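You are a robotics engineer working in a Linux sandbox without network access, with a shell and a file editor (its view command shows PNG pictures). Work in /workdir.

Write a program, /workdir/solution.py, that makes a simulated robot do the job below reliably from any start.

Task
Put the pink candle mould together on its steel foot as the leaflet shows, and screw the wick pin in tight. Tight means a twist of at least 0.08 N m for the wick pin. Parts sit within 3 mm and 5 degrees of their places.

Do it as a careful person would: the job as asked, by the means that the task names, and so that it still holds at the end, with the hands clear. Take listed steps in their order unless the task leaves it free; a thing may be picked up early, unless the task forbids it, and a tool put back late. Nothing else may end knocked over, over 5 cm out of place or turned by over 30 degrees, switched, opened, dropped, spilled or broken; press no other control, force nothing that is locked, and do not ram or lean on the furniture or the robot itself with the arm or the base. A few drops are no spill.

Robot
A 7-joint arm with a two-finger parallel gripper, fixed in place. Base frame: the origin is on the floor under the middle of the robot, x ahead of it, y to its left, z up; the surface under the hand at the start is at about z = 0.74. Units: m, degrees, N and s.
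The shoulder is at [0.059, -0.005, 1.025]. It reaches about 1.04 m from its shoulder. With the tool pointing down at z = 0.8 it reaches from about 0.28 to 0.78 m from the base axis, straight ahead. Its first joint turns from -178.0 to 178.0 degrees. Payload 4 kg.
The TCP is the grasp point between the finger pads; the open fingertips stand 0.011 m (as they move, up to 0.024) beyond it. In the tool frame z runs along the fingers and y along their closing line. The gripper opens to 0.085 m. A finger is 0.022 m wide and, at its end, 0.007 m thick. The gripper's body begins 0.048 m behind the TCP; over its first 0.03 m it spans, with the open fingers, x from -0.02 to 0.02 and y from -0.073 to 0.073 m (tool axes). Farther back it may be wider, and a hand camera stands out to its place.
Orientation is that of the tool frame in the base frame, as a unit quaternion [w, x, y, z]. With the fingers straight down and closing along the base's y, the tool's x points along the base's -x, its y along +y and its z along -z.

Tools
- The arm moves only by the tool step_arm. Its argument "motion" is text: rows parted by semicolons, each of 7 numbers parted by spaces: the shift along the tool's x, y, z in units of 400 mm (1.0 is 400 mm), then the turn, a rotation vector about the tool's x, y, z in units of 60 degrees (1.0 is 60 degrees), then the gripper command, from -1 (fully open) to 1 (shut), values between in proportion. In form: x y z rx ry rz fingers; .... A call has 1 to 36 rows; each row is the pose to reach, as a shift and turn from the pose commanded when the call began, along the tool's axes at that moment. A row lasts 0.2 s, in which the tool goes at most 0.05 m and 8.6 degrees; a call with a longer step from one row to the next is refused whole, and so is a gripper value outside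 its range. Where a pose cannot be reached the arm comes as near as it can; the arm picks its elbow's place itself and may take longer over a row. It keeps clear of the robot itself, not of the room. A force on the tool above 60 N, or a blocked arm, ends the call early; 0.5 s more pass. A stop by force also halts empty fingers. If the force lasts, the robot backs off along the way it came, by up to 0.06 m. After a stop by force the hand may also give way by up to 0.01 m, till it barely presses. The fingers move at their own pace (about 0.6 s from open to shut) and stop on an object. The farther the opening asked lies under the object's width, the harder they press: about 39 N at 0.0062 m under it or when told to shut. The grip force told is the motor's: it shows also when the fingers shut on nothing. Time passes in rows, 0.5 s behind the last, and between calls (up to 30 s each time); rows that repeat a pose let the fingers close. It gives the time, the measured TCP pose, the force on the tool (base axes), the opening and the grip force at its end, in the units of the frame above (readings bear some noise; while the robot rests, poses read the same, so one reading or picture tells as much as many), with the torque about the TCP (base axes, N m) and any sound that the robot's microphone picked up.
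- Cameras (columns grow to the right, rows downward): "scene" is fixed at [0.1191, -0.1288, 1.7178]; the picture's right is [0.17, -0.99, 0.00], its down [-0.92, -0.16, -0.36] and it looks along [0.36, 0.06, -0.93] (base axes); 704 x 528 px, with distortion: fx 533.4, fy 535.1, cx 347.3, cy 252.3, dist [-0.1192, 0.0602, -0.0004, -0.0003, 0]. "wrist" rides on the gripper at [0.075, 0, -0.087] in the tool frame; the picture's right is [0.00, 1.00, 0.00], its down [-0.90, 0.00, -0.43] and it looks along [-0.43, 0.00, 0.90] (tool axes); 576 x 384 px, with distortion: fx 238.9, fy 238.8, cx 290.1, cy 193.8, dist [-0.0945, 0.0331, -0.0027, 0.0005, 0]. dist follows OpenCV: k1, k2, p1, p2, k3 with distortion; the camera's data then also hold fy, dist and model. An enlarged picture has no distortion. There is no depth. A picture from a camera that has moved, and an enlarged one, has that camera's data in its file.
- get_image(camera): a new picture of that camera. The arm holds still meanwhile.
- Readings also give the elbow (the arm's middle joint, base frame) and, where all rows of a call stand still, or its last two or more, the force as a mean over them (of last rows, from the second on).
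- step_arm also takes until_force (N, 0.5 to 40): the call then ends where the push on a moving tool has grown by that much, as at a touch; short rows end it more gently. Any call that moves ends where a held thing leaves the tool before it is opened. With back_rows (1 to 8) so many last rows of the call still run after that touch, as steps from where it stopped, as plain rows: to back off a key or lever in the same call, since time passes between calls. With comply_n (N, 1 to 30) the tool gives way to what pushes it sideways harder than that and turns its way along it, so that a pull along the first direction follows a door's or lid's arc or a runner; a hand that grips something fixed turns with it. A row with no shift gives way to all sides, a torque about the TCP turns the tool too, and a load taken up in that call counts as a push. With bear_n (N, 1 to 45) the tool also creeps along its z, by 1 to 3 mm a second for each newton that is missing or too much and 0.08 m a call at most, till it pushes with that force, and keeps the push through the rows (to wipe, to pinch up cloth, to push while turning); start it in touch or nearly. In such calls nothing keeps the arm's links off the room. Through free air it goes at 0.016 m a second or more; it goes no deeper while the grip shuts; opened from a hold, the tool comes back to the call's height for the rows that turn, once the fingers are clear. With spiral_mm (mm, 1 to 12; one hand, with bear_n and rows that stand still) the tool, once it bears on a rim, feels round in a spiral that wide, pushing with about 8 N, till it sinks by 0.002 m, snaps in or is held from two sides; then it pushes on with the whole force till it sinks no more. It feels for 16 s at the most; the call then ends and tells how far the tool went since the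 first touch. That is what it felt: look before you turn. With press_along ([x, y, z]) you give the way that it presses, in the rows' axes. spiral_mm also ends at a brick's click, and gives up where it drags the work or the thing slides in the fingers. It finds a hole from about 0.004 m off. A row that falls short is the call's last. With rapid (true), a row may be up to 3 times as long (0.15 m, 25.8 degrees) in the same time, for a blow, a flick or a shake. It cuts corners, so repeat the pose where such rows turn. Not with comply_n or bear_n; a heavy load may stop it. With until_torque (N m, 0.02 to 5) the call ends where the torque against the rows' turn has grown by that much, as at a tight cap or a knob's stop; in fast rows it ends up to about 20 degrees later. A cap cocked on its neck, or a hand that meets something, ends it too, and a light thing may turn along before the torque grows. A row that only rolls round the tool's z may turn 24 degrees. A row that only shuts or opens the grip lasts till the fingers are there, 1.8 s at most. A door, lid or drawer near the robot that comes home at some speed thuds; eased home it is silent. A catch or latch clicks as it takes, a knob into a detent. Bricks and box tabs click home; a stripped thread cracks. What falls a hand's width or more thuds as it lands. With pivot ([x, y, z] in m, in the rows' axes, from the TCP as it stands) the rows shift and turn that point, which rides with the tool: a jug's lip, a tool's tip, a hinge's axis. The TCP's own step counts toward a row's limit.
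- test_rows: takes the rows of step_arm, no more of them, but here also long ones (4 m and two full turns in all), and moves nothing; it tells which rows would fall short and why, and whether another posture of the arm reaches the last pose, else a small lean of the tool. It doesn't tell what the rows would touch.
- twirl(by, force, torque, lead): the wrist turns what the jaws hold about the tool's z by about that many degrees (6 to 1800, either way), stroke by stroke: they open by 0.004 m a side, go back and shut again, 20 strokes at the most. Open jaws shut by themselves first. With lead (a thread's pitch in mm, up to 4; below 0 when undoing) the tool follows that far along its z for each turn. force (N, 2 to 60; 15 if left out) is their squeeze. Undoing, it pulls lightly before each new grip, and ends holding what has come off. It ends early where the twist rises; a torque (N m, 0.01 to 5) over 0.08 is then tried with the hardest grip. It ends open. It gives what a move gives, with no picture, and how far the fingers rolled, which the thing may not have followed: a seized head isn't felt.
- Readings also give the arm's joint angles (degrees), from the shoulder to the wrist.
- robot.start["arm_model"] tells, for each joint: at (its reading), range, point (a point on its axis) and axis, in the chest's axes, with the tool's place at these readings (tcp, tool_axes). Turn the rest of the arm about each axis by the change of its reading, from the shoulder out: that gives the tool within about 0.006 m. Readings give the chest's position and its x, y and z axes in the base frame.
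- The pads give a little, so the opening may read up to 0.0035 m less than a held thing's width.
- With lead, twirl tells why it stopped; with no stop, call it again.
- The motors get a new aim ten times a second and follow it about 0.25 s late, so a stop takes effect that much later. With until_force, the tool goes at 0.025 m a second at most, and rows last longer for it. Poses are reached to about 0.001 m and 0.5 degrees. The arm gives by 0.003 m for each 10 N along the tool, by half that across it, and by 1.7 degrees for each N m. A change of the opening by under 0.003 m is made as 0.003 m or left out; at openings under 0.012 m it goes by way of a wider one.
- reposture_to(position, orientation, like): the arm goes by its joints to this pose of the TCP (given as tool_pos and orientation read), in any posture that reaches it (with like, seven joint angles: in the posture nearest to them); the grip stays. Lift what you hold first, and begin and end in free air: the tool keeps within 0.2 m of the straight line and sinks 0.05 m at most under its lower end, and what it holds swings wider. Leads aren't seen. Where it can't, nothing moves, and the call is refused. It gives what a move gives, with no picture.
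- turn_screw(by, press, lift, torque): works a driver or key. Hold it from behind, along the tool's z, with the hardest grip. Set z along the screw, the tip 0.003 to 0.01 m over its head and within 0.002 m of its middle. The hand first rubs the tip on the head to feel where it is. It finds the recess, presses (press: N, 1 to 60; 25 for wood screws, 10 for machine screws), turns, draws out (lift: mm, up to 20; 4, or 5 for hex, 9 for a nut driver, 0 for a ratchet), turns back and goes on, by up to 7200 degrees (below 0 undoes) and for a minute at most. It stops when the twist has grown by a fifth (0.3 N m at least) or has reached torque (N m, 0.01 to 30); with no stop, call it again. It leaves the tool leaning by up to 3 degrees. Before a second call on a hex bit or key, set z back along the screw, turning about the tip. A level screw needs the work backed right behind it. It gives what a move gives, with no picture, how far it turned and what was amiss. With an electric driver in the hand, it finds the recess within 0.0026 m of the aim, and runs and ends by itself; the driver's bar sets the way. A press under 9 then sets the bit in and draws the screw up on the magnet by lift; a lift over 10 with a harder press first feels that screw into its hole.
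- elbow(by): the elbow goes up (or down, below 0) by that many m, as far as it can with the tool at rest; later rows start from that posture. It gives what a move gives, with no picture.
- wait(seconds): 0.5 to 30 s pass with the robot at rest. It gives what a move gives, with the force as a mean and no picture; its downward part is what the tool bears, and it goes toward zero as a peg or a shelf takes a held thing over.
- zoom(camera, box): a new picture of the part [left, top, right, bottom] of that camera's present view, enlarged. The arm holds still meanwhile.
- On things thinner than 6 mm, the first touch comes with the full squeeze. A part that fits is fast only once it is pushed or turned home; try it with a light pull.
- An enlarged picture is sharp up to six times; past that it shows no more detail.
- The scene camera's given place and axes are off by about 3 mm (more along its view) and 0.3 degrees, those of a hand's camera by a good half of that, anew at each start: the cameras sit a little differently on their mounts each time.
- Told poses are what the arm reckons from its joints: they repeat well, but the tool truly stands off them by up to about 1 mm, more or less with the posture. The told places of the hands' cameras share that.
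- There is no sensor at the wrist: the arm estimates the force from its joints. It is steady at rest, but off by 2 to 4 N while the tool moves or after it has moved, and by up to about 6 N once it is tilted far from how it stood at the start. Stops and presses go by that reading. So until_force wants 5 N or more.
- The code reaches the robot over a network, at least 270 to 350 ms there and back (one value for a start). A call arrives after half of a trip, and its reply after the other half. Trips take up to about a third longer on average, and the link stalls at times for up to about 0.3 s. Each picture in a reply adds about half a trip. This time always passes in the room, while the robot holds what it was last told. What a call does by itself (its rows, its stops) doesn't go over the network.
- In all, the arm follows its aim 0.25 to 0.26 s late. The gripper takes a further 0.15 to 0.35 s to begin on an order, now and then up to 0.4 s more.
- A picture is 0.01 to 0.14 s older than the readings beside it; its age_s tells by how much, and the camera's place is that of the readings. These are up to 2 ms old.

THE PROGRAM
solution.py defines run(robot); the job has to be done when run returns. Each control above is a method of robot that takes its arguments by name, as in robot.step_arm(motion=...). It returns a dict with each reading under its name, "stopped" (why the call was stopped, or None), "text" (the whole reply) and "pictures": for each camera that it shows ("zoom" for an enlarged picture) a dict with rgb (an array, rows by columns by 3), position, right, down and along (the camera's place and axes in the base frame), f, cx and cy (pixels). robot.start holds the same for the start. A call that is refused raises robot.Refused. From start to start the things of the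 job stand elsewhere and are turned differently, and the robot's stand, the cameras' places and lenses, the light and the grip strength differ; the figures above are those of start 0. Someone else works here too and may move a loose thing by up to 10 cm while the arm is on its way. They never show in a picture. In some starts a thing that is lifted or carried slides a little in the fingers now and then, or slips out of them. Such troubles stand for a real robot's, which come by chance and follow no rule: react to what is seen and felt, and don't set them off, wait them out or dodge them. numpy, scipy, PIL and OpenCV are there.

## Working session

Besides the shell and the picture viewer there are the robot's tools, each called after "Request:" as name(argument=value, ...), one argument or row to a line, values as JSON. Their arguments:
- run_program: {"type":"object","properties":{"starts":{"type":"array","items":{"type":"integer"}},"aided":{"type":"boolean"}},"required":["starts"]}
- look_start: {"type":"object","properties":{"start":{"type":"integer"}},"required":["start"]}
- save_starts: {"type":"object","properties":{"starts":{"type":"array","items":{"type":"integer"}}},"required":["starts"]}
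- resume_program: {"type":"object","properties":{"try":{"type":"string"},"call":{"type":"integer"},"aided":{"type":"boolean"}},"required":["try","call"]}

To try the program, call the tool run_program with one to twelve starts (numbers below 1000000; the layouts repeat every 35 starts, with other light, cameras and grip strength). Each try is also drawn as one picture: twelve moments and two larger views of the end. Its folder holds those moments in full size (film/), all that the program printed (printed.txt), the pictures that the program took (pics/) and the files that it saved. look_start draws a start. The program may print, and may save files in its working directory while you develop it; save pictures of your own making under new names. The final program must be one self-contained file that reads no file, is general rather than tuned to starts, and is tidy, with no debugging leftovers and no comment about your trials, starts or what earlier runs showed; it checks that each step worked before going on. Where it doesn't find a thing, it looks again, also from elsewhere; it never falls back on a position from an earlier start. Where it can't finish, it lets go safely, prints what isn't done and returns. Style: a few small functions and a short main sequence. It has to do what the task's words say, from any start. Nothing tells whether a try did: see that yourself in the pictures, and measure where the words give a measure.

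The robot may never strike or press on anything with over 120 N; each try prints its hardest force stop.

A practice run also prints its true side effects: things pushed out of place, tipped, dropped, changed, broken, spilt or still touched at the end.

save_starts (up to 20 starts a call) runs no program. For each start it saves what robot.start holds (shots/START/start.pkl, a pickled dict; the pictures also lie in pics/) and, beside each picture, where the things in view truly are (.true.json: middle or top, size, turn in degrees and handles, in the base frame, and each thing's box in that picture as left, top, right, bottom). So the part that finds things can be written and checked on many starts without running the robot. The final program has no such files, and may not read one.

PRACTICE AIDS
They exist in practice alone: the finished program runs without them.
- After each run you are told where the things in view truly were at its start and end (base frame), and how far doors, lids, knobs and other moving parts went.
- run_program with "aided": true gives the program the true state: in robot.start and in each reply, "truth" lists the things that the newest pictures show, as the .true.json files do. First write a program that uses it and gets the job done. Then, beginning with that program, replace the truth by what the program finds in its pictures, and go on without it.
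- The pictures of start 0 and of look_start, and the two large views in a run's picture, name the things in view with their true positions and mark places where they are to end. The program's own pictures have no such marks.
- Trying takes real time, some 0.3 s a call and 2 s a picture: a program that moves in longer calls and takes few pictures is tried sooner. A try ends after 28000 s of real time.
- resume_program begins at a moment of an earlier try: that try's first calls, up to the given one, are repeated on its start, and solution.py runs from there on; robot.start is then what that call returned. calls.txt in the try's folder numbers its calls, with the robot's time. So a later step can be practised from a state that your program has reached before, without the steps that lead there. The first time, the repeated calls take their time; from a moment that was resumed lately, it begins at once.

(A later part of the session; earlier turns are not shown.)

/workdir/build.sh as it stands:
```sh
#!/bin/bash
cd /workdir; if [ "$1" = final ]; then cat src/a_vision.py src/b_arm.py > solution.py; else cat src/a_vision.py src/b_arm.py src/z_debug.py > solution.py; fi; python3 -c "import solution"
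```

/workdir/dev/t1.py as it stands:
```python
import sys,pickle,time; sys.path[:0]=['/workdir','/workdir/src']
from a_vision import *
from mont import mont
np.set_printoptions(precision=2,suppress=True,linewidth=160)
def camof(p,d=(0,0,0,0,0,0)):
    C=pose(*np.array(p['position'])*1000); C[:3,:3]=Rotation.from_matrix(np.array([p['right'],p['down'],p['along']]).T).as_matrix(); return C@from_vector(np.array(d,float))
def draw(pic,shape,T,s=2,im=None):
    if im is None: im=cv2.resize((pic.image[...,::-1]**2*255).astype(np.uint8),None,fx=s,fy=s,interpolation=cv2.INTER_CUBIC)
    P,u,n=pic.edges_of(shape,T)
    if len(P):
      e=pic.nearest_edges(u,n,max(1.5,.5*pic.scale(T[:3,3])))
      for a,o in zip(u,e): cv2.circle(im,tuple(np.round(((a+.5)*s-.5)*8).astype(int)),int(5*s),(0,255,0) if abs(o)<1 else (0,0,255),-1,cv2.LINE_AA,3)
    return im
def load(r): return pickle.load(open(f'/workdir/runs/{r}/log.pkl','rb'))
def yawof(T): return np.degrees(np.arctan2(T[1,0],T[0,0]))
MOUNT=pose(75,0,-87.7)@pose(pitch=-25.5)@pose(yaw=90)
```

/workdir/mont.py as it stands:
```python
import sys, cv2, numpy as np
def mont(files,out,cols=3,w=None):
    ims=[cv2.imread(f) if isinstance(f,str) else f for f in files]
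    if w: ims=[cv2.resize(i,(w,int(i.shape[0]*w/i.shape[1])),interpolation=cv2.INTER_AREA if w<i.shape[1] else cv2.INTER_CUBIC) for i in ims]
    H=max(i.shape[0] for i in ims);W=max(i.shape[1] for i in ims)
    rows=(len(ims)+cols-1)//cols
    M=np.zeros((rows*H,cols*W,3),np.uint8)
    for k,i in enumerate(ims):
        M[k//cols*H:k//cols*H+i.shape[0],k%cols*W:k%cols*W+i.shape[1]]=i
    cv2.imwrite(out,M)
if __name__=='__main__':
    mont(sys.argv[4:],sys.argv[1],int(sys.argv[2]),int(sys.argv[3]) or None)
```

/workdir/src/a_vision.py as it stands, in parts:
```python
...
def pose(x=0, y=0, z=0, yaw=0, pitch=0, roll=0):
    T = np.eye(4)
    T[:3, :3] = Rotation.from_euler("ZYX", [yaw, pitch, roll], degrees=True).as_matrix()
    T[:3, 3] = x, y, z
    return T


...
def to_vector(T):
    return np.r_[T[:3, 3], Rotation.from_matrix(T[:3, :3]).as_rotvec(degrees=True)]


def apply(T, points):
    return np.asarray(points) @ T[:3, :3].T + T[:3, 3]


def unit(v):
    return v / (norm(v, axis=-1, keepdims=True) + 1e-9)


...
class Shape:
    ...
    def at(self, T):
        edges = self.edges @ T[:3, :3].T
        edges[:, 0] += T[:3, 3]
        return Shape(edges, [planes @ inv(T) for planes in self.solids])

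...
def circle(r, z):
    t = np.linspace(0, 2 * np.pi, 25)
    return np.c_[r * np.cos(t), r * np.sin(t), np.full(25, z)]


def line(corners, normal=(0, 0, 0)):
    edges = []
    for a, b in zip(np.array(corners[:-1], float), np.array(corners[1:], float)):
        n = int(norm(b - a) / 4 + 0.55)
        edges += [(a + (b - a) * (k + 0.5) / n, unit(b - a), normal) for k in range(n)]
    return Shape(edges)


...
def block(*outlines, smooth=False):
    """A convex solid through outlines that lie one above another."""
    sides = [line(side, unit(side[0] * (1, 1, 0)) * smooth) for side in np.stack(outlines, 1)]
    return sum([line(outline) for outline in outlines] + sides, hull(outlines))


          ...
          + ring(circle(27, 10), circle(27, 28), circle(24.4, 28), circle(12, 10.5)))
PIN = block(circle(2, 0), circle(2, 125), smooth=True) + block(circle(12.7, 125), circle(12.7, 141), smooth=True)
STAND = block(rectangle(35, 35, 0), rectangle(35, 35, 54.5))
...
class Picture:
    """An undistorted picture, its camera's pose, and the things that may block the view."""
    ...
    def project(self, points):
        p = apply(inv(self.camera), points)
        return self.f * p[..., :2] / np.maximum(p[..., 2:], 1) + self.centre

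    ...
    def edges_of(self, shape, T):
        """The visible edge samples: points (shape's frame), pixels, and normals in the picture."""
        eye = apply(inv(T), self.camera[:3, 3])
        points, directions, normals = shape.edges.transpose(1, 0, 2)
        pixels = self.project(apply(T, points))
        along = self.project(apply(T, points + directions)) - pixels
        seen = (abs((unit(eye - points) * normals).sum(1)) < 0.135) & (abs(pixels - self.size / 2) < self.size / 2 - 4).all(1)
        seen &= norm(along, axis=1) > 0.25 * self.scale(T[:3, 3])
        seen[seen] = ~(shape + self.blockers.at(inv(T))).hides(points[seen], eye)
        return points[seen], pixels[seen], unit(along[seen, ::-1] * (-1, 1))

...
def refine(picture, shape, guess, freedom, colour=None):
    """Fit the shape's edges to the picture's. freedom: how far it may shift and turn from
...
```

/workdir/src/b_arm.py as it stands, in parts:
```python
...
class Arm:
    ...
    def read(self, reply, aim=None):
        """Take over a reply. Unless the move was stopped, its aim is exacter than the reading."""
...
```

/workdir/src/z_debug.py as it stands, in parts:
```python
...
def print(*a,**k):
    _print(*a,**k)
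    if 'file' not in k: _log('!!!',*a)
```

```bash
cd /workdir && ls runs/012_start0 runs/012_start0/film; cat runs/012_start0/printed.txt; cat runs/012_start0/log.txt | cut -c1-230 | head -150
```

```text
runs/012_start0:
calls.txt
film
film.png
log.txt
pics
pics.pkl
printed.txt
solution.py
v001.jpg
v002.jpg
v003.jpg
v004.jpg
v005.jpg
v006.jpg
v007.jpg
v008.jpg
v009.jpg
v010.jpg
v011.jpg
v012.jpg
v013.jpg
v014.jpg
v015.jpg
v016.jpg
v017.jpg
v018.jpg
v019.jpg
v020.jpg
v021.jpg
v022.jpg
v023.jpg
v024.jpg
v025.jpg
v026.jpg
v027.jpg
v028.jpg
v029.jpg
v030.jpg
v031.jpg
v032.jpg
v033.jpg
v034.jpg
v035.jpg
v036.jpg
v037.jpg
v038.jpg
v039.jpg
v040.jpg
v041.jpg
v042.jpg
v043.jpg
v044.jpg
v045.jpg
v046.jpg
v047.jpg
v048.jpg
v049.jpg
v050.jpg
v051.jpg
v052.jpg
v053.jpg
v054.jpg
v055.jpg

runs/012_start0/film:
00_0s.png
01_26s.png
02_53s.png
03_85s.png
04_111s.png
05_144s.png
06_175s.png
07_222s.png
08_263s.png
09_332s.png
10_396s.png
11_595s.png
Trying again: the mould half slipped out of the fingers.
Trying again: the mould half slipped out of the fingers.
Trying again: the mould half slipped out of the fingers.
Stopped: the wick pin is tight before it is all the way down. Not done: wick pin.
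   0.0 run __init__ [ 419.7  151.3 1087.3 -180.     0.1    0.1]  w 85.2 F [0.0, 0.0, 0.0] j7 147.0  
   1.4 grip move [ 419.7  151.3 1087.3 -180.     0.1    0.1]  w 85.2 F [-0.1, 0.2, 0.3] j7 147.0  
   1.4    refine v001 <genexpr> 90  share 0.38 [ 424.7  147.7 1090.   180.     0.1 -180. ] d [-1.6 -0.6  0.5  0.   0.   0. ]
   1.4    refine v001 <genexpr> 90  share 0.92 [ 421.   150.2 1084.8  180.     0.1 -180. ] d [ 2.1  2.   2.6 -0.  -0.   0. ]
   1.4    refine v001 <genexpr> 90  share 0.92 [ 421.   150.3 1084.6  180.     0.1 -180. ] d [ 2.1  2.  -0.1 -0.  -0.   0. ]
   1.4    refine v001 <genexpr> 90  share 0.92 [ 421.   150.3 1084.9  180.     0.1 -180. ] d [ 2.1 -1.   5.6 -0.  -0.   0. ]
   1.4    refine v001 <genexpr> 90  share 0.92 [ 421.   150.3 1084.7  180.     0.1 -180. ] d [ 2.1 -1.   2.8 -0.  -0.   0. ]
   1.4    refine v001 <genexpr> 90  share 0.92 [ 421.   150.3 1084.6  180.     0.1 -180. ] d [ 2.1 -1.  -0.1 -0.  -0.   0. ]
   1.4    refine v001 <genexpr> 90  share 0.28 [ 422.   154.7 1092.   180.     0.1 -180. ] d [ 1.1  0.4 -1.5  0.  -0.   0. ]
   1.4    refine v001 <genexpr> 90  share 0.28 [ 421.9  154.7 1087.5  180.     0.1 -180. ] d [ 1.2  0.4  0.  -0.  -0.  -0. ]
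   1.4    refine v001 <genexpr> 90  share 0.37 [ 421.   155.3 1084.5  180.     0.1 -180. ] d [ 2.1  1.   0.   0.  -0.  -0. ]
   1.4    refine v001 <genexpr> 90  share 0.59 [ 418.6  148.6 1088.3  180.     0.1 -180. ] d [ 1.5  0.3  2.2  0.  -0.   0. ]
   1.4    refine v001 <genexpr> 90  share 0.56 [ 418.6  148.6 1088.4  180.     0.1 -180. ] d [ 1.5  0.3 -0.9  0.  -0.  -0. ]
   1.4    refine v001 <genexpr> 90  share 0.50 [ 418.6  148.6 1087.7  180.     0.1 -180. ] d [ 1.5  0.3 -3.2  0.  -0.  -0. ]
   1.4    refine v001 <genexpr> 90  share 0.92 [ 421.   150.3 1084.8  180.     0.1 -180. ] d [-0.9 -1.   5.6 -0.  -0.   0. ]
   1.4    refine v001 <genexpr> 90  share 0.92 [ 421.   150.2 1084.9  180.     0.1 -180. ] d [-0.9 -1.   2.6 -0.  -0.   0. ]
   1.4    refine v001 <genexpr> 90  share 0.94 [ 421.   150.2 1084.6  180.     0.1 -180. ] d [-0.9 -1.  -0.1 -0.  -0.   0. ]
   1.4    refine v001 <genexpr> 90  share 0.28 [ 422.   154.7 1092.   180.     0.1 -180. ] d [-1.9  0.4 -1.5 -0.  -0.   0. ]
   1.4    refine v001 <genexpr> 90  share 0.37 [ 421.   155.3 1085.7  180.     0.1 -180. ] d [-0.9  1.   1.7 -0.  -0.   0. ]
   1.4    refine v001 <genexpr> 90  share 0.37 [ 421.   155.3 1084.5  180.     0.1 -180. ] d [-0.9  1.   0.   0.  -0.  -0. ]
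   1.4    refine v001 <genexpr> 90  share 0.60 [ 417.5  147.8 1089.5  180.     0.1 -180. ] d [-0.4 -0.5  1.  -0.  -0.   0. ]
   1.4    refine v001 <genexpr> 90  share 0.62 [ 417.5  147.8 1089.4  180.     0.1 -180. ] d [-0.4 -0.5 -1.9 -0.  -0.   0. ]
   1.4    refine v001 <genexpr> 90  share 0.61 [ 417.5  147.8 1088.8  180.     0.1 -180. ] d [-0.4 -0.5 -4.3 -0.  -0.   0. ]
   1.4    refine v001 <genexpr> 90  share 0.66 [ 417.6  152.8 1089.3  180.     0.1 -180. ] d [-0.5  1.5  1.2  0.  -0.  -0. ]
   1.4    refine v001 <genexpr> 90  share 0.67 [ 417.6  152.8 1089.2  180.     0.1 -180. ] d [-0.5  1.5 -1.7  0.  -0.  -0. ]
   1.4    refine v001 <genexpr> 90  share 0.56 [ 418.6  152.  1087.8  180.     0.1 -180. ] d [-1.5  0.7 -3.4 -0.  -0.  -0. ]
   1.4    refine v001 <genexpr> 90  share 0.52 [ 415.3  154.4 1093.1  180.     0.1 -180. ] d [ 1.8  0.1 -2.7  0.  -0.  -0. ]
   1.4    refine v001 <genexpr> 90  share 0.66 [ 417.6  152.8 1089.2  180.     0.1 -180. ] d [-0.5 -1.5 -1.7  0.  -0.  -0. ]
   1.4    refine v001 <genexpr> 90  share 0.56 [ 417.6  152.8 1088.4  180.     0.1 -180. ] d [-0.5 -1.5 -3.9  0.  -0.  -0. ]
   9.3 survey travel [ 400.  -80. 1230.    0.  -25.   -0.]  w 85.2 F [1.8, 0.1, 0.4] j7 23.5  
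   9.3    locate v003 search 869 brass share 0.70 [ 559.  -135.4  740.    89.9   -0.    -0. ] d [-1.1 -0.7  0.  -0.  -0.  -0.1]
   9.3    locate v004 search 214 wood share 0.49 [570.3 129.  739.9  13.7  -0.    0. ] d [  9.1   4.9  -0.1   0.   -0.  -28.3]
   9.3    locate v002 search 808  share 1.00 [699.5 -47.6 740.1  -5.    0.    0. ] d [-9.5 87.9  0.1  0.   0.  -5. ]
   9.3    locate v005 search 461 pink share 0.83 [478.2  12.1 740.1  69.4  -0.   -0. ] d [  20.4   12.4    0.1   -0.    -0.  -110.6]
   9.3    locate v006 search 461 pink share 0.78 [ 407.9 -175.6  740.   120.     0.    -0. ] d [ 10.7  14.1   0.   -0.    0.  -60. ]
   9.3    locate v007 search 332 blue share 0.70 [588.1   5.3 740.   82.1   0.   -0. ] d [-1.3  0.9 -0.  -0.   0.  -7.9]
   9.3    locate v008 search 292 yellow share 0.62 [425.7 -62.  740.   59.   -0.    0. ] d [ -0.6   1.3   0.    0.   -0.  -31. ]
   9.3    locate v009 search 264 red share 0.69 [ 415.3 -310.5  740.    11.    -0.     0. ] d [ -1.1   1.7  -0.   -0.   -0.  -79. ]
   9.3    locate v010 search 279 steel share 0.80 [ 514.6 -301.5  740.1  137.3    0.     0. ] d [ 0.2 -1.4  0.1 -0.   0.  47.3]
  18.6 pick travel [482.6  23.8 935.   69.4  -0.   -0. ]  w 85.2 F [-0.2, -0.6, -0.4] j7 58.4  
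  19.8 pick move [482.6  23.8 880.   69.4  -0.   -0. ]  w 49.2 F [0.5, -0.8, 2.2] j7 56.7  
  19.8    locate v011 spot_again 461 pink share 0.79 [478.3  12.8 740.2  69.5   0.   -0. ] d [ 0.6  0.1  0.2 -0.   0.   0. ]
  21.2 pick move [482.6  24.5 880.2  69.5   0.   -0. ]  w 49.2 F [0.3, -0.8, 2.0] j7 56.7  
  24.0 pick move [482.7  24.5 835.2  69.5   0.   -0. ]  w 49.2 F [-1.5, -0.6, 0.7] j7 55.1  
  25.9 grip move [482.7  24.5 835.2  69.5   0.   -0. ]  w 34.8 F [-1.3, -0.5, 0.6] j7 55.0  
  27.6 pick move [482.7  24.2 855.9  69.4   0.1   0.1] ('OFF', array([-0.3,  0.1, -0.7,  0.1, -0.1,  0.1])) w 0.0 F [0.2, -0.7, 2.0] j7 55.8 stopped in row 3: the held thing left the tool; the commanded pose is now the measured on
  29.5 travel move [ 482.7   24.2 1004.4   69.4    0.1    0.1]  w 0.0 F [1.0, -1.0, 1.2] j7 60.1  
  37.0 set_in travel [ 558.9 -151.9 1004.4  -90.1    0.     0. ]  w 0.0 F [-0.7, -0.1, 0.6] j7 -69.9  
  37.0 !!! Trying again: the mould half slipped out of the fingers.
  38.4 grip move [ 558.9 -151.9 1004.4  -90.1    0.     0. ]  w 12.0 F [-0.7, 0.0, 1.6] j7 -70.3  
  40.2 let_go move [ 558.9 -152.  1049.4  -90.1    0.     0. ]  w 12.0 F [-0.7, -2.0, 0.1] j7 -70.4  
  45.9 survey travel [ 400.  -80. 1230.    0.  -25.   -0.]  w 12.0 F [1.2, -0.5, 0.9] j7 22.1  
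  47.9 grip move [ 400.  -80. 1230.    0.  -25.   -0.]  w 85.2 F [1.2, -0.6, 0.9] j7 22.1  
  47.9    refine v012 survey 869 brass share 0.82 [ 559.5 -135.1  740.1   90.1    0.    -0. ] d [ 0.4 -0.5  0.  -0.   0.   0.1]
  47.9    refine v012 survey 214 wood share 0.72 [570.7 129.  739.9  14.   -0.    0. ] d [ 0.4 -0.1 -0.   0.  -0.   0.3]
  47.9    refine v012 survey 461 pink share 0.49 [ 407.7 -174.6  740.   120.8    0.    -0. ] d [ 1.  -0.3  0.  -0.   0.   0.8]
  47.9    refine v012 survey 332 blue share 0.84 [588.7   5.5 740.   82.    0.   -0. ] d [ 0.3 -0.6  0.  -0.  -0.  -0.1]
  47.9    refine v012 survey 292 yellow share 0.95 [426.1 -61.7 740.   59.   -0.    0. ] d [ 0.4 -0.2  0.   0.  -0.   0.1]
  47.9    refine v012 survey 264 red share 0.88 [ 415.6 -310.5  740.    10.8   -0.     0. ] d [ 0.2 -0.   0.  -0.   0.  -0.1]
  47.9    refine v012 survey 279 steel share 0.82 [ 514.6 -301.4  740.1  137.7    0.     0. ] d [ 0.1 -0.1 -0.   0.  -0.   0.3]
  47.9    locate v013 search 461 pink share 0.81 [485.1   8.6 740.   68.8  -0.   -0. ] d [  19.6   12.     0.    -0.     0.  -111.2]
  52.6 pick travel [489.5  20.2 935.   68.8  -0.   -0. ]  w 85.2 F [2.0, -0.3, 0.6] j7 58.5  
  53.8 pick move [489.5  20.2 880.   68.8  -0.   -0. ]  w 49.2 F [0.9, -0.2, 1.1] j7 56.9  
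  53.8    locate v014 spot_again 461 pink share 0.77 [485.    8.8 740.2  68.8  -0.   -0. ] d [ 0.2  0.1  0.1 -0.  -0.  -0. ]
  55.3 pick move [489.4  20.5 880.1  68.8  -0.   -0. ]  w 49.2 F [1.0, -0.5, 1.0] j7 56.9  
  57.9 pick move [489.4  20.5 835.1  68.8  -0.   -0. ]  w 49.2 F [0.5, -0.8, 0.8] j7 55.3  
  59.8 grip move [489.4  20.5 835.1  68.8  -0.   -0. ]  w 34.8 F [0.5, -0.7, 0.6] j7 55.3  
  61.1 pick move [489.4  20.5 855.1  68.8  -0.   -0. ]  w 35.1 F [1.5, -0.3, 0.4] j7 56.0  
  61.9 travel move [488.4  20.8 862.6  68.8  -0.   -0.2] ('OFF', array([ -0.1,  -1.2, 141.8,  -0.1,   0. ,   0. ])) w 0.0 F [0.1, 0.3, -0.2] j7 56.2 stopped in row 1: the held thing left the tool; the commanded pose is now the mea
  69.2 set_in travel [ 558.9 -151.9 1004.4  -90.1    0.     0. ]  w 0.0 F [0.2, -0.7, -0.6] j7 -70.4  
  69.2 !!! Trying again: the mould half slipped out of the fingers.
  70.6 grip move [ 558.9 -151.9 1004.4  -90.1    0.     0. ]  w 12.0 F [0.1, -0.6, -0.6] j7 -70.4  
  72.4 let_go move [ 558.9 -152.  1049.4  -90.1    0.     0. ]  w 12.0 F [0.2, -0.5, 1.6] j7 -70.5  
  78.1 survey travel [ 400.  -80. 1230.    0.  -25.   -0.]  w 12.0 F [1.1, 0.7, 0.0] j7 22.1  
  80.1 grip move [ 400.  -80. 1230.    0.  -25.   -0.]  w 84.9 F [1.1, 0.7, 0.1] j7 22.1  
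  80.1    refine v015 survey 869 brass share 0.80 [ 559.6 -134.8  740.    90.1   -0.    -0. ] d [ 0.7 -0.6  0.  -0.  -0.   0.1]
  80.1    refine v015 survey 214 wood share 0.70 [570.6 129.2 739.9  14.1  -0.    0. ] d [ 0.4  0.1 -0.   0.  -0.   0.4]
  80.1    refine v015 survey 461 pink share 0.51 [ 407.5 -174.6  740.   120.4    0.    -0. ] d [ 1.1 -0.1  0.   0.   0.   0.5]
  80.1    refine v015 survey 332 blue share 0.86 [588.7   5.8 740.   82.    0.   -0. ] d [ 0.6 -0.5  0.  -0.  -0.  -0.1]
  80.1    refine v015 survey 292 yellow share 0.95 [426.1 -61.6 740.   59.   -0.    0. ] d [ 0.6 -0.2  0.   0.  -0.  -0. ]
  80.1    refine v015 survey 264 red share 0.91 [ 415.5 -310.3  740.    10.9   -0.     0. ] d [ 0.2  0.2  0.  -0.   0.  -0. ]
  80.1    refine v015 survey 279 steel share 0.80 [ 514.8 -301.1  740.1  137.4    0.     0. ] d [ 0.1 -0.4 -0.   0.  -0.   0. ]
  80.1    locate v016 search 461 pink share 0.85 [483.6   5.6 740.   70.5  -0.   -0. ] d [  19.    11.     0.    -0.     0.  -109.5]
  84.9 pick travel [487.8  17.3 935.   70.5  -0.   -0. ]  w 84.9 F [0.9, -0.5, 0.5] j7 60.4  
  86.1 pick move [487.8  17.3 880.   70.5  -0.   -0. ]  w 48.9 F [-1.7, -1.0, -0.5] j7 58.7  
  86.1    locate v017 spot_again 461 pink share 0.80 [483.3   5.7 740.2  70.5  -0.   -0. ] d [ 0.1  0.4  0.2 -0.  -0.   0. ]
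  87.6 pick move [487.4  17.5 880.1  70.5  -0.   -0. ]  w 48.9 F [-1.3, -0.7, -0.7] j7 58.7  
  90.4 pick move [487.4  17.5 835.1  70.5  -0.   -0. ]  w 48.9 F [0.1, -0.8, 1.0] j7 57.0  
  91.8 grip move [487.4  17.5 835.1  70.5  -0.   -0. ]  w 34.8 F [-0.1, -0.9, 0.9] j7 57.3  
  93.2 pick move [487.4  17.5 855.1  70.5  -0.   -0. ]  w 33.3 F [-0.3, -1.5, -1.2] j7 58.0  
  94.2 travel move [486.8  18.2 909.4  70.8  -0.1  -0.2] ('OFF', array([ 0.4, -0.8, 95. , -0.2,  0.1, -0.3])) w 0.0 F [-0.6, -0.5, 0.9] j7 60.6 stopped in row 2: the held thing left the tool; the commanded pose is now the measured
 101.8 set_in travel [ 558.9 -151.9 1004.4  -90.1    0.     0. ]  w 0.0 F [0.9, -0.8, 0.3] j7 -70.0  
 101.8 !!! Trying again: the mould half slipped out of the fingers.
 103.2 grip move [ 558.9 -151.9 1004.4  -90.1    0.     0. ]  w 12.0 F [1.3, -0.4, 0.2] j7 -70.4  
 105.0 let_go move [ 558.9 -152.  1049.4  -90.1    0.     0. ]  w 12.0 F [0.6, -0.6, 0.4] j7 -70.6  
 110.6 survey travel [ 400.  -80. 1230.    0.  -25.   -0.]  w 12.0 F [0.7, -0.3, 0.3] j7 22.3  
 112.4 grip move [ 400.  -80. 1230.    0.  -25.   -0.]  w 85.2 F [0.7, -0.2, 0.2] j7 22.3  
 112.4    refine v018 survey 869 brass share 0.81 [ 558.8 -135.1  740.1   89.7    0.    -0. ] d [ 0.3  0.1  0.1 -0.   0.  -0.2]
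 112.4    refine v018 survey 214 wood share 0.72 [570.4 129.3 739.9  14.1  -0.    0. ] d [ 0.2  0.2 -0.   0.  -0.   0.4]
 112.4    refine v018 survey 461 pink share 0.52 [ 407.8 -174.2  740.   121.2    0.    -0. ] d [ 1.3 -0.5  0.  -0.   0.   1.2]
 112.4    refine v018 survey 332 blue share 0.84 [588.5   5.8 740.   81.9  -0.   -0. ] d [ 0.6 -0.3  0.  -0.  -0.  -0.1]
 112.4    refine v018 survey 292 yellow share 0.94 [425.9 -61.5 740.   59.1  -0.    0. ] d [ 0.6  0.   0.   0.  -0.   0.1]
 112.4    refine v018 survey 264 red share 0.89 [ 415.4 -310.2  740.    10.9   -0.     0. ] d [ 0.1  0.3  0.  -0.   0.  -0.1]
 112.4    refine v018 survey 279 steel share 0.84 [ 514.6 -300.9  740.1  137.1    0.     0. ] d [ 0.4 -0.4 -0.   0.  -0.  -0.2]
 112.4    locate v019 search 461 pink share 0.82 [480.3   5.4 740.   72.6   0.   -0. ] d [  18.3   11.2   -0.    -0.     0.  -107.4]
 117.4 pick travel [484.   17.3 935.   72.6   0.   -0. ]  w 85.2 F [0.2, -1.5, 0.7] j7 63.3  
 118.6 pick move [484.   17.3 879.9  72.6   0.   -0. ]  w 49.2 F [1.1, -0.2, 1.0] j7 61.7  
 118.6    locate v020 spot_again 461 pink share 0.78 [480.1   5.8 740.2  72.6   0.   -0. ] d [ 0.3  0.3  0.2 -0.   0.   0. ]
 120.1 pick move [483.8  17.7 880.1  72.6   0.   -0. ]  w 49.2 F [1.7, -1.1, -0.1] j7 61.6  
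 122.9 pick move [483.8  17.7 835.1  72.6   0.   -0. ]  w 49.2 F [1.3, -0.5, 1.9] j7 60.0  
 124.8 grip move [483.8  17.7 835.1  72.6   0.   -0. ]  w 35.1 F [1.2, -1.2, 2.6] j7 60.0  
 126.1 pick move [483.8  17.7 855.1  72.6   0.   -0. ]  w 35.1 F [0.4, -0.6, -0.9] j7 60.6  
 128.1 travel move [ 483.8   17.7 1004.4   72.6    0.    -0. ]  w 35.1 F [0.0, -0.1, 0.1] j7 64.6  
 135.8 set_in travel [ 558.9 -151.9 1004.4  -90.1    0.     0. ]  w 35.1 F [0.9, -0.7, -0.5] j7 -70.3  
 135.8    locate v021 measure 461 pink share 0.79 [ 559.3 -151.8 1004.3  -90.3   -0.  -179.9] d [ 0.  -0.1 -0.2 -0.1 -0.2  0.5]
 135.8    locate v021 measure 869  share 0.69 [ 558.9 -135.6  740.1   89.9   -0.    -0. ] d [-0.2  0.1  0.1 -0.   0.  -0. ]
 137.7 set_in move [ 558.8 -152.1 1004.2  -89.6   -0.2    0.1]  w 35.1 F [1.0, -0.7, -0.5] j7 -70.3  
 143.8 set_in move [ 558.8 -152.1  871.9  -89.6   -0.2    0.1]  w 35.1 F [0.9, -1.0, 0.6] j7 -69.6  
 143.8    locate v022 measure 461 pink share 0.84 [ 559.1 -151.8  871.9  -89.8    0.2  180. ] d [-0.1  0.   0.1 -0.   0.  -0. ]
 143.8    locate v022 measure 869  share 0.41 [ 559.  -133.   739.9   89.8   -0.    -0. ] d [ 2.6 -0.  -0.2  0.  -0.  -0. ]
 146.0 set_in move [ 558.8 -145.7  871.8  -89.7   -0.2    0.1]  w 35.1 F [0.3, -0.5, 0.1] j7 -70.6  
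 147.7 set_in move [ 558.3 -145.6  868.9  -89.8   -0.3    0.2] ('OFF', array([ -0.1,   0.5, -18.2,   0. ,   0.2,   0.1])) w 35.1 F [0.6, -0.6, 0.5] j7 -70.5 stopped in row 5: the force on the tool changed by as much as was asked; 
 148.7 set_in move [ 558.8 -145.7  871.8  -89.7   -0.2    0.1]  w 35.1 F [1.1, -0.2, -1.5] j7 -70.5  
 149.7 set_in move [ 558.8 -149.5  871.8  -89.7   -0.2    0.1]  w 35.1 F [0.2, 0.3, -0.8] j7 -70.1  
 150.7 set_in move [ 558.8 -149.5  871.7  -89.7   -0.2    0.1]  w 35.1 F [0.2, 0.3, -0.8] j7 -70.1  
 150.7    locate v023 measure 461 pink share 0.82 [ 559.2 -149.6  871.8  -89.9   -0.2 -179.8] d [ 0.1  0.1 -0.1  0.1 -0.   0. ]
 150.7    locate v023 measure 869  share 0.49 [ 558.6 -135.4  739.9   90.    -0.    -0. ] d [-2.5  0.3  0.  -0.  -0.   0.1]
 152.4 set_in move [ 558.6 -148.2  871.7  -89.6   -0.2    0. ]  w 35.1 F [0.7, -0.4, -0.4] j7 -69.8  
 154.8 set_in move [ 558.6 -148.2  850.7  -89.6   -0.2    0. ]  w 35.1 F [1.5, 0.3, 1.1] j7 -69.5  
 156.2 grip move [ 558.6 -148.2  850.7  -89.6   -0.2    0. ]  w 47.1 F [1.9, 0.1, 0.3] j7 -69.5  
 157.9 check_seated move [ 558.6 -148.   895.7  -89.6   -0.2    0. ]  w 47.1 F [-0.2, -0.3, 0.1] j7 -69.7  
 157.9    refine v024 check_seated 869  share 0.68 [ 558.9 -135.3  739.8   89.9   -0.    -0. ] d [ 0.1 -0.3 -0.2  0.  -0.  -0.1]
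 157.9    refine v024 check_seated 461 pink share 0.83 [ 558.4 -135.8  756.3  -89.9    0.     0.1] d [ 0.5 -0.5  0.5  0.1  0.   0.2]
 159.7 travel move [ 558.6 -148.1  935.   -89.4   -0.2    0.1]  w 85.2 F [0.8, -1.7, 0.9] j7 -69.9  
 165.3 survey travel [ 400.  -80. 1230.    0.  -25.   -0.]  w 85.2 F [1.9, -0.9, 0.6] j7 22.3  
 165.3    refine v025 survey 1330 brass share 0.75 [ 559.2 -135.3  739.9   89.8   -0.    -0. ] d [ 0.  -0.3  0.1 -0.  -0.  -0.1]
 165.3    refine v025 survey 214 wood share 0.65 [570.9 129.2 739.9  14.1  -0.    0. ] d [ 0.6  0.  -0.   0.  -0.   0.5]
 165.3    refine v025 survey 461 pink share 0.51 [ 407.9 -174.3  740.   120.9    0.    -0. ] d [ 1.1 -0.6  0.  -0.   0.   0.9]
 165.3    refine v025 survey 332 blue share 0.82 [588.9   5.8 740.   82.   -0.   -0. ] d [ 0.6 -0.7  0.  -0.  -0.  -0.1]
 165.3    refine v025 survey 292 yellow share 0.94 [426.2 -61.5 740.   58.8  -0.    0. ] d [ 0.7 -0.1  0.   0.  -0.  -0.2]
 165.3    refine v025 survey 264 red share 0.89 [ 415.5 -310.3  740.    11.1   -0.     0. ] d [ 0.2  0.2  0.  -0.   0.   0.2]
 165.3    refine v025 survey 279 steel share 0.80 [ 514.7 -301.1  740.1  136.9    0.     0. ] d [ 0.2 -0.4 -0.   0.  -0.  -0.5]
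 173.1 pick travel [ 401.6 -164.8  935.   120.     0.    -0. ]  w 85.2 F [1.4, -0.5, 1.2] j7 138.4  
 174.7 pick move [ 401.6 -164.8  880.   120.     0.    -0. ]  w 49.2 F [0.7, -0.4, 0.8] j7 135.9  
 174.7    locate v026 spot_again 461 pink share 0.80 [ 407.8 -175.5  740.1  119.9    0.    -0. ] d [ 0.2  0.   0.1  0.   0.  -0. ]
 176.2 pick move [ 401.5 -164.5  880.   119.9    0.    -0. ]  w 49.2 F [1.2, -1.3, 1.7] j7 135.3  
 179.0 pick move [ 401.5 -164.6  835.   119.9    0.    -0. ]  w 49.2 F [0.9, -0.1, 1.4] j7 132.7  
 180.9 grip move [ 401.5 -164.6  835.   119.9    0.    -0. ]  w 34.8 F [0.5, -0.1, 1.9] j7 132.7  
 182.3 pick move [ 401.5 -164.6  855.   119.9    0.    -0. ]  w 34.8 F [0.5, -0.2, 0.3] j7 133.7  
 184.2 travel move [ 401.5 -164.6 1004.4  119.9    0.    -0. ]  w 34.8 F [0.4, -2.3, 0.0] j7 140.1  
```

View /workdir/start0/pics/000_scene.png

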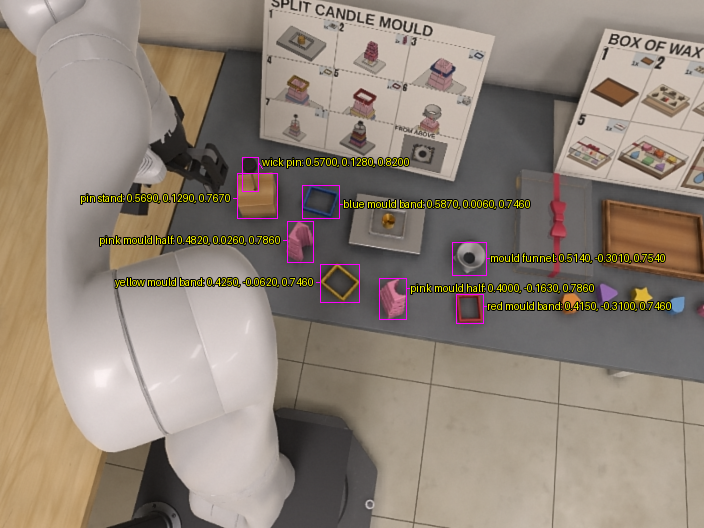

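```bash
cd /workdir && tail -n 48 runs/012_start0/log.txt | grep -v genexpr | cut -c1-230; python3 mont.py /tmp/m.png 3 640 runs/012_start0/v05{1,2,3,4,5}.jpg runs/012_start0/v022.jpg
```

```text
 368.7 pick travel [570.3 129.  939.4  13.7  -0.    0. ]  w 85.2 F [0.9, -0.8, 1.4] j7 1.4  
 370.3 pick move [570.3 129.  939.4  13.7  -0.    0. ]  w 38.4 F [0.9, -0.8, 1.3] j7 1.4  
 370.3    locate v051 spot_again 214 wood share 0.71 [569.7 128.8 739.9  13.6  -0.    0. ] d [-0.6 -0.1 -0.1 -0.  -0.  -0. ]
 372.0 pick move [572.4 124.9 939.5  13.6   0.5   1.4]  w 38.4 F [0.7, -0.7, 0.9] j7 3.6  
 374.8 pick move [571.7 125.8 894.5  13.6   0.5   1.4]  w 38.4 F [1.8, 0.5, 1.8] j7 3.7  
 376.2 grip move [571.7 125.8 894.5  13.6   0.5   1.4]  w 25.5 F [1.8, 0.3, 2.2] j7 3.7  
 378.4 pick move [571.7 125.8 949.5  13.6   0.5   1.4]  w 26.1 F [0.9, -0.2, 1.1] j7 3.2  
 379.9 travel move [ 571.7  125.8 1053.    13.6    0.5    1.4]  w 26.1 F [1.4, 0.1, -0.6] j7 2.5  
 382.0 set_in travel [ 558.6 -136.1 1053.   -30.     0.     0.2]  w 26.1 F [0.8, -0.5, 0.5] j7 -9.5  
 382.0    locate v052 measure 923  share 0.88 [ 556.9 -135.7 1051.4  -30.    -2.9 -179.6] d [-2.3  0.   1.8  0.2  2.8  0.1]
 382.0    locate v052 measure 2958  share 0.73 [ 559.  -135.5  739.6   89.9   -0.2   -0. ] d [-0.1 -0.2  0.1  0.1  0.1 -0. ]
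 383.6 set_in move [ 561.  -137.2 1053.2  -30.     2.9   -0.1]  w 26.1 F [1.5, -0.7, -0.5] j7 -9.5  
 385.8 set_in move [ 561.  -137.2 1019.3  -30.     2.9   -0.1]  w 26.1 F [1.1, -1.9, 0.9] j7 -9.2  
 385.8    locate v053 measure 923  share 0.89 [ 560.7 -136.2 1019.   -30.6    3.2 -180. ] d [-0.  -0.   0.  -0.  -0.2  0.3]
 385.8    locate v053 measure 2958  share 0.73 [ 558.9 -135.1  739.7   90.    -0.1    0. ] d [0.4 0.1 0.1 0.1 0.  0.1]
 387.5 set_in move [ 561.2 -136.6 1019.4  -29.6    2.7   -0.1]  w 26.1 F [2.1, -1.7, 0.3] j7 -8.6  
 395.5 set_in move [ 561.2 -136.6  907.4  -29.6    2.7   -0.1]  w 26.1 F [1.9, -0.2, 1.9] j7 -7.4  
 396.7 grip move [ 561.2 -136.6  907.4  -29.6    2.7   -0.1]  w 38.1 F [1.6, -1.2, 0.1] j7 -7.5  
 398.2 grip move [ 561.2 -136.6  907.4  -29.6    2.7   -0.1]  w 41.1 F [1.6, -1.2, 0.1] j7 -7.5  
 398.2    refine v054 knob_pose 2958  share 0.60 [ 558.6 -135.3  739.5   90.1   -0.1    0.1] d [-0.2  0.3 -0.2  0.1  0.   0.1]
 399.8 screw_in move [ 560.9 -136.6  909.5  -29.4    0.    -0. ]  w 41.1 F [0.8, -1.2, -0.3] j7 -7.5  
 463.9 run screw_in [ 558.2 -135.1  909.2  140.7    1.1    0.2]  w 38.4 F [-0.5, -0.1, 0.1] j7 -173.9  ['fingers rolled: 910.0']
 535.7 run screw_in [ 557.9 -135.1  907.6  140.8    0.7    0.5]  w 38.4 F [0.6, -0.3, 0.8] j7 -174.3  ['fingers rolled: 900.0']
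 576.3 run screw_in [ 558.4 -134.8  907.7 -163.5   -0.7    0.6]  w 38.7 F [1.2, 0.0, 0.1] j7 -126.6 the twist at the wrist rose to the torque asked for ['fingers rolled: 322.0']
 588.1 run screw_in [ 557.9 -135.1  907.8 -167.9   -0.8    0.3]  w 38.1 F [2.0, -0.1, 0.5] j7 -130.3 the twist at the wrist rose to the torque asked for ['fingers rolled: 2.0']
 589.5 screw_in move [ 557.9 -135.1  937.8 -167.9   -0.8    0.3]  w 41.1 F [1.5, 0.4, 0.2] j7 -131.5  
 589.5    refine v055 knob_pose 2958  share 0.59 [ 559.1 -135.4  739.5   90.1   -0.1   -0. ] d [-0.1 -0.5 -0.1 -0.1  0.   0. ]
 589.5 !!! Stopped: the wick pin is tight before it is all the way down. Not done: wick pin.
 591.5 grip move [ 558.2 -135.4  938.1 -167.9   -0.8    0.3]  w 53.1 F [1.5, 0.5, 0.1] j7 -131.5  
 593.3 let_go move [ 558.7 -135.1  983.1 -167.9   -0.8    0.3]  w 53.1 F [0.2, -0.4, 0.9] j7 -133.3  
 594.7 run move [ 558.7 -135.1 1043.1 -167.9   -0.8    0.3]  w 53.1 F [0.0, 0.0, 0.0] j7 -135.4  
```

View /tmp/m.png

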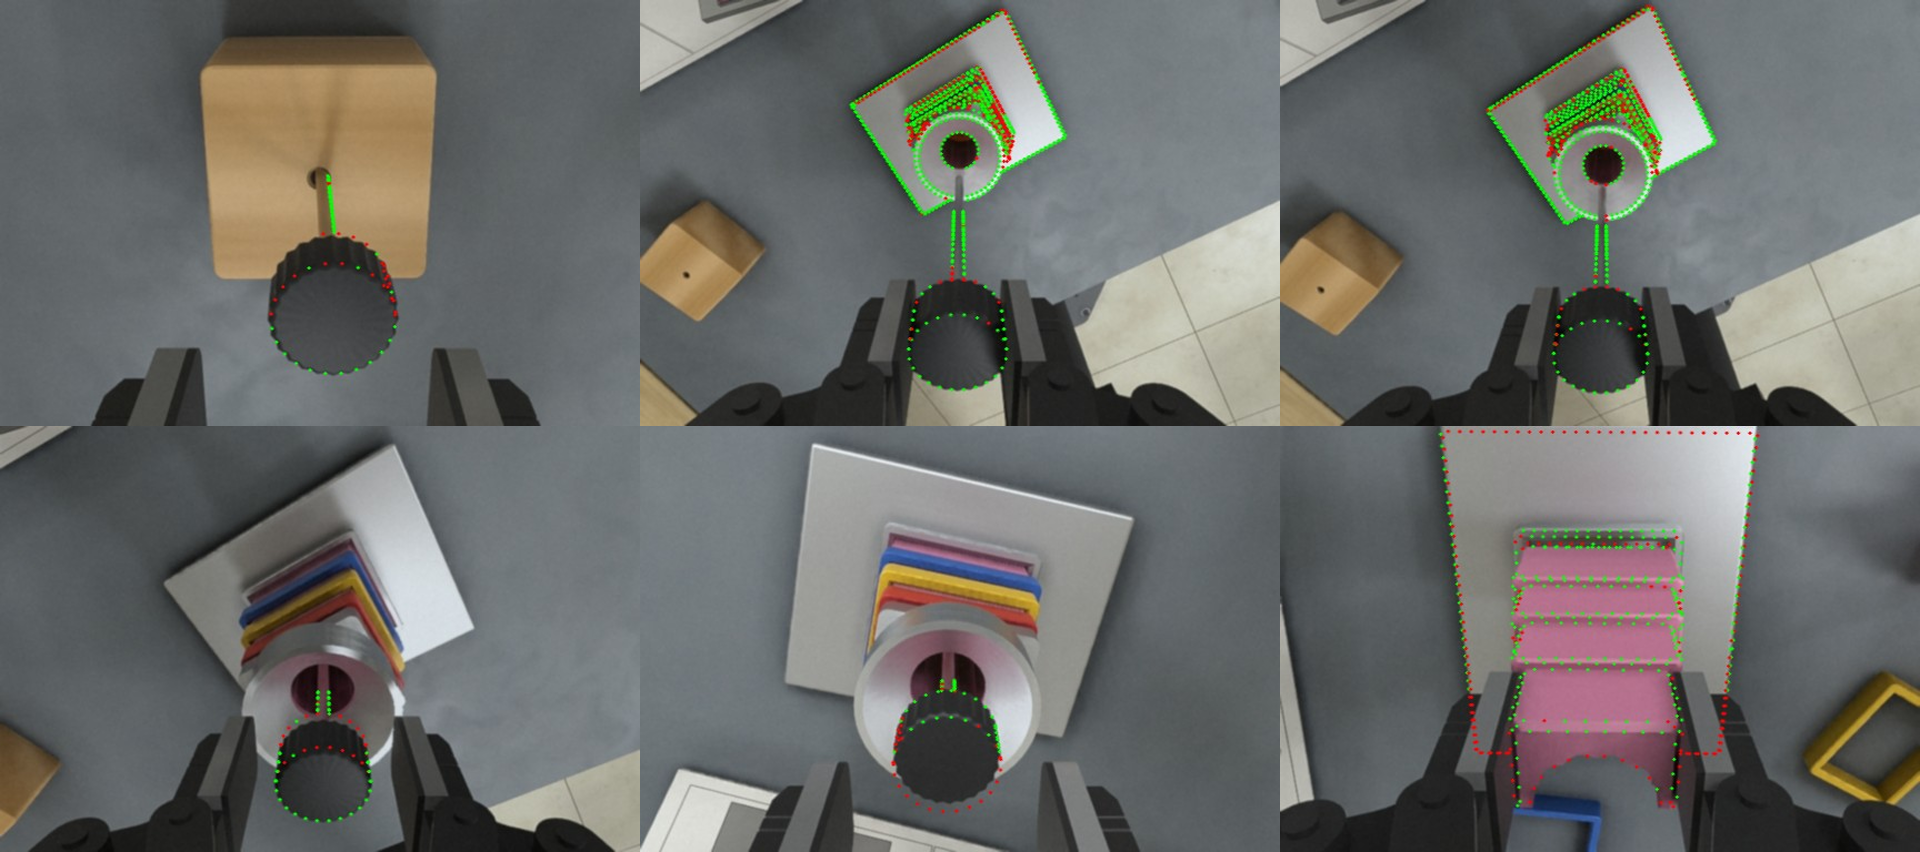

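```bash
cd /workdir && python3 - <<'E'
import re
s=open('src/a_vision.py').read()
old=s[s.index("        along = self.project(apply(T, points + directions)) - pixels"):s.index("        seen[seen] = ~(shape")]
new='''        along = self.project(apply(T, points + directions)) - pixels
        across = np.cross(unit(eye - points), directions)
        seen = (abs(pixels - self.size / 2) < self.size / 2 - 4).all(1) & (norm(across, axis=1) > 0.2)
        seen &= norm(np.cross(unit(across), normals), axis=1) < 0.132
'''
s=s.replace(old,new)
open('src/a_vision.py','w').write(s)
E
cat >> dev/t1.py <<'E'
import glob,json,os
def runpics(r):
    """n -> (Picture, record) for a dev run"""
    recs=pickle.load(open(f'/workdir/runs/{r}/pics.pkl','rb')); fs=sorted(glob.glob(f'/workdir/runs/{r}/pics/*zoom*.png'))
    def get(n):
        q=recs[n-1]; rgb=cv2.imread(fs[n-1])[...,::-1].copy()
        return Picture(dict(rgb=rgb,f=q['f'],cx=q['centre'][0],cy=q['centre'][1]),q['camera']),q
    return get
def ypr(T): return np.r_[T[:3,3],Rotation.from_matrix(T[:3,:3]).as_euler('ZYX',degrees=True)]
E
ls runs/012_start0/pics | head -8; ls runs/012_start0/pics/*zoom*.png | wc -l
cd dev && python3 - <<'E'
from t1 import *
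g=runpics('012_start0')
ims=[]
for n,T in ((51,pose(570,128,749.5)),(54,pose(558,-135,761)),(55,pose(558,-135,757))):
    p,q=g(n); 
    im=draw(p,PIN,T,s=3)
    c=p.project(apply(T,(0,0,125)))*3
    x,y=int(c[0]),int(c[1]); im=np.pad(im,((400,400),(400,400),(0,0)))[y+400-330:y+400+270,x+400-250:x+400+250]
    ims.append((255*(im/255.)**0.6).astype(np.uint8))
mont(ims,'/tmp/m.png',3)
E
```

```text
000_scene.json
000_scene.png
000_wrist.json
000_wrist.png
002_zoom.json
002_zoom.png
005_zoom.json
005_zoom.png
55
```

View /tmp/m.png

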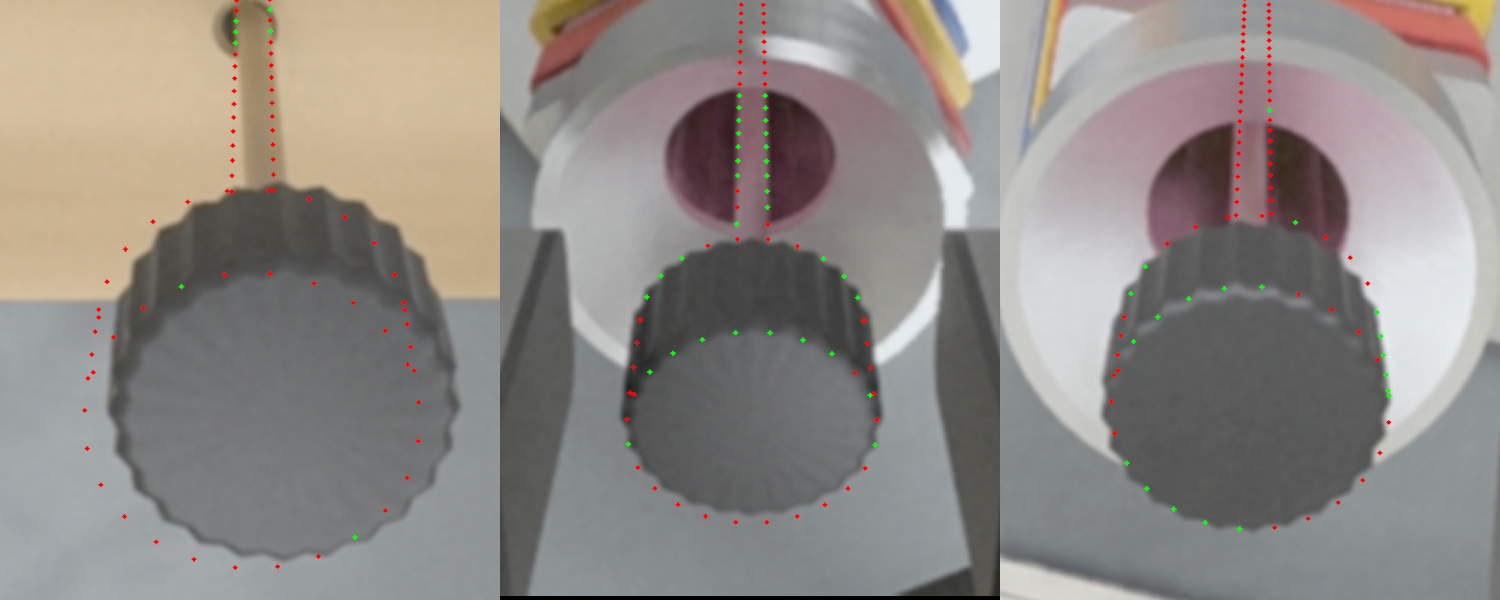

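```bash
cd /workdir && python3 - <<'E'
s=open('src/a_vision.py').read()
s=s.replace("def line(corners, normal=(0, 0, 0)):","def line(corners, normal=(0, 0, 0), spacing=4):").replace("n = int(norm(b - a) / 4 + 0.55)","n = int(norm(b - a) / spacing + 0.55)")
s=s.replace("PIN = block(circle(2, 0), circle(2, 125), smooth=True) + block(circle(12.7, 125), circle(12.7, 141), smooth=True)",
"""PIN = (block(circle(2, 0), circle(2, 125), smooth=True) + block(circle(12.6, 125), circle(12.6, 141), smooth=True)
       + line(circle(2, 0), spacing=0.5) + line(circle(12.6, 125), spacing=1.5) + line(circle(12.6, 141), spacing=1.5))""")
open('src/a_vision.py','w').write(s)
E
cd dev && python3 - <<'E'
from t1 import *
g=runpics('012_start0')
ims=[]
for n in (52,53):
    p,q=g(n); tool=q['tool']
    grasp=pose(0,0,121)@pose(roll=180)@pose(z=-24)
    it=PIN.at(inv(grasp))
    for pitch in (-3,0,3):
        T,s=refine(p,it,tool@pose(z=12)@pose(pitch=pitch)@pose(z=-12),(4,.7,4,1.5,6,3)); print(n,pitch,s,to_vector(inv(tool)@T), apply(inv(tool)@T@inv(grasp),[(0,0,0),(0,0,141)]).ravel())
    im=draw(p,it,T,s=3)
    c=p.project(apply(T@inv(grasp),(0,0,100)))*3
    x,y=int(c[0]),int(c[1]); im=np.pad(im,((600,600),(600,600),(0,0)))[y+600-330:y+600+470,x+600-250:x+600+250]
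    ims.append((255*(im/255.)**0.6).astype(np.uint8))
    if n==52: ims.append(np.pad(cv2.resize((p.image[...,::-1]*255).astype(np.uint8),None,fx=3,fy=3,interpolation=cv2.INTER_CUBIC),((600,600),(600,600),(0,0)))[y+600-330:y+600+470,x+600-250:x+600+250])
mont(ims,'/tmp/m.png',3)
E
```

```text
52 -3 0.6927374301675978 [-1.37 -0.05  1.78  0.12 -1.53  0.07] [ -5.25  -0.35 146.72  -1.48  -0.06   5.77]
52 0 0.7472527472527473 [-2.4  -0.03  2.3   0.09  0.54  0.24] [ -1.04  -0.26 147.29  -2.36  -0.04   6.3 ]
52 3 0.7692307692307693 [-2.27 -0.02  1.83  0.07  1.98  0.16] [  2.75  -0.2  146.74  -2.13  -0.02   5.82]
53 -3 0.7582417582417582 [-2.48 -0.03  2.35  0.16  0.56  0.26] [ -1.06  -0.43 147.34  -2.44  -0.04   6.35]
53 0 0.7527472527472527 [-2.48 -0.02  2.19  0.17  1.28  0.21] [  0.77  -0.44 147.15  -2.39  -0.03   6.18]
53 3 0.7692307692307693 [-2.19 -0.02  1.66  0.17  2.27  0.13] [  3.55  -0.44 146.55  -2.03  -0.03   5.66]
```

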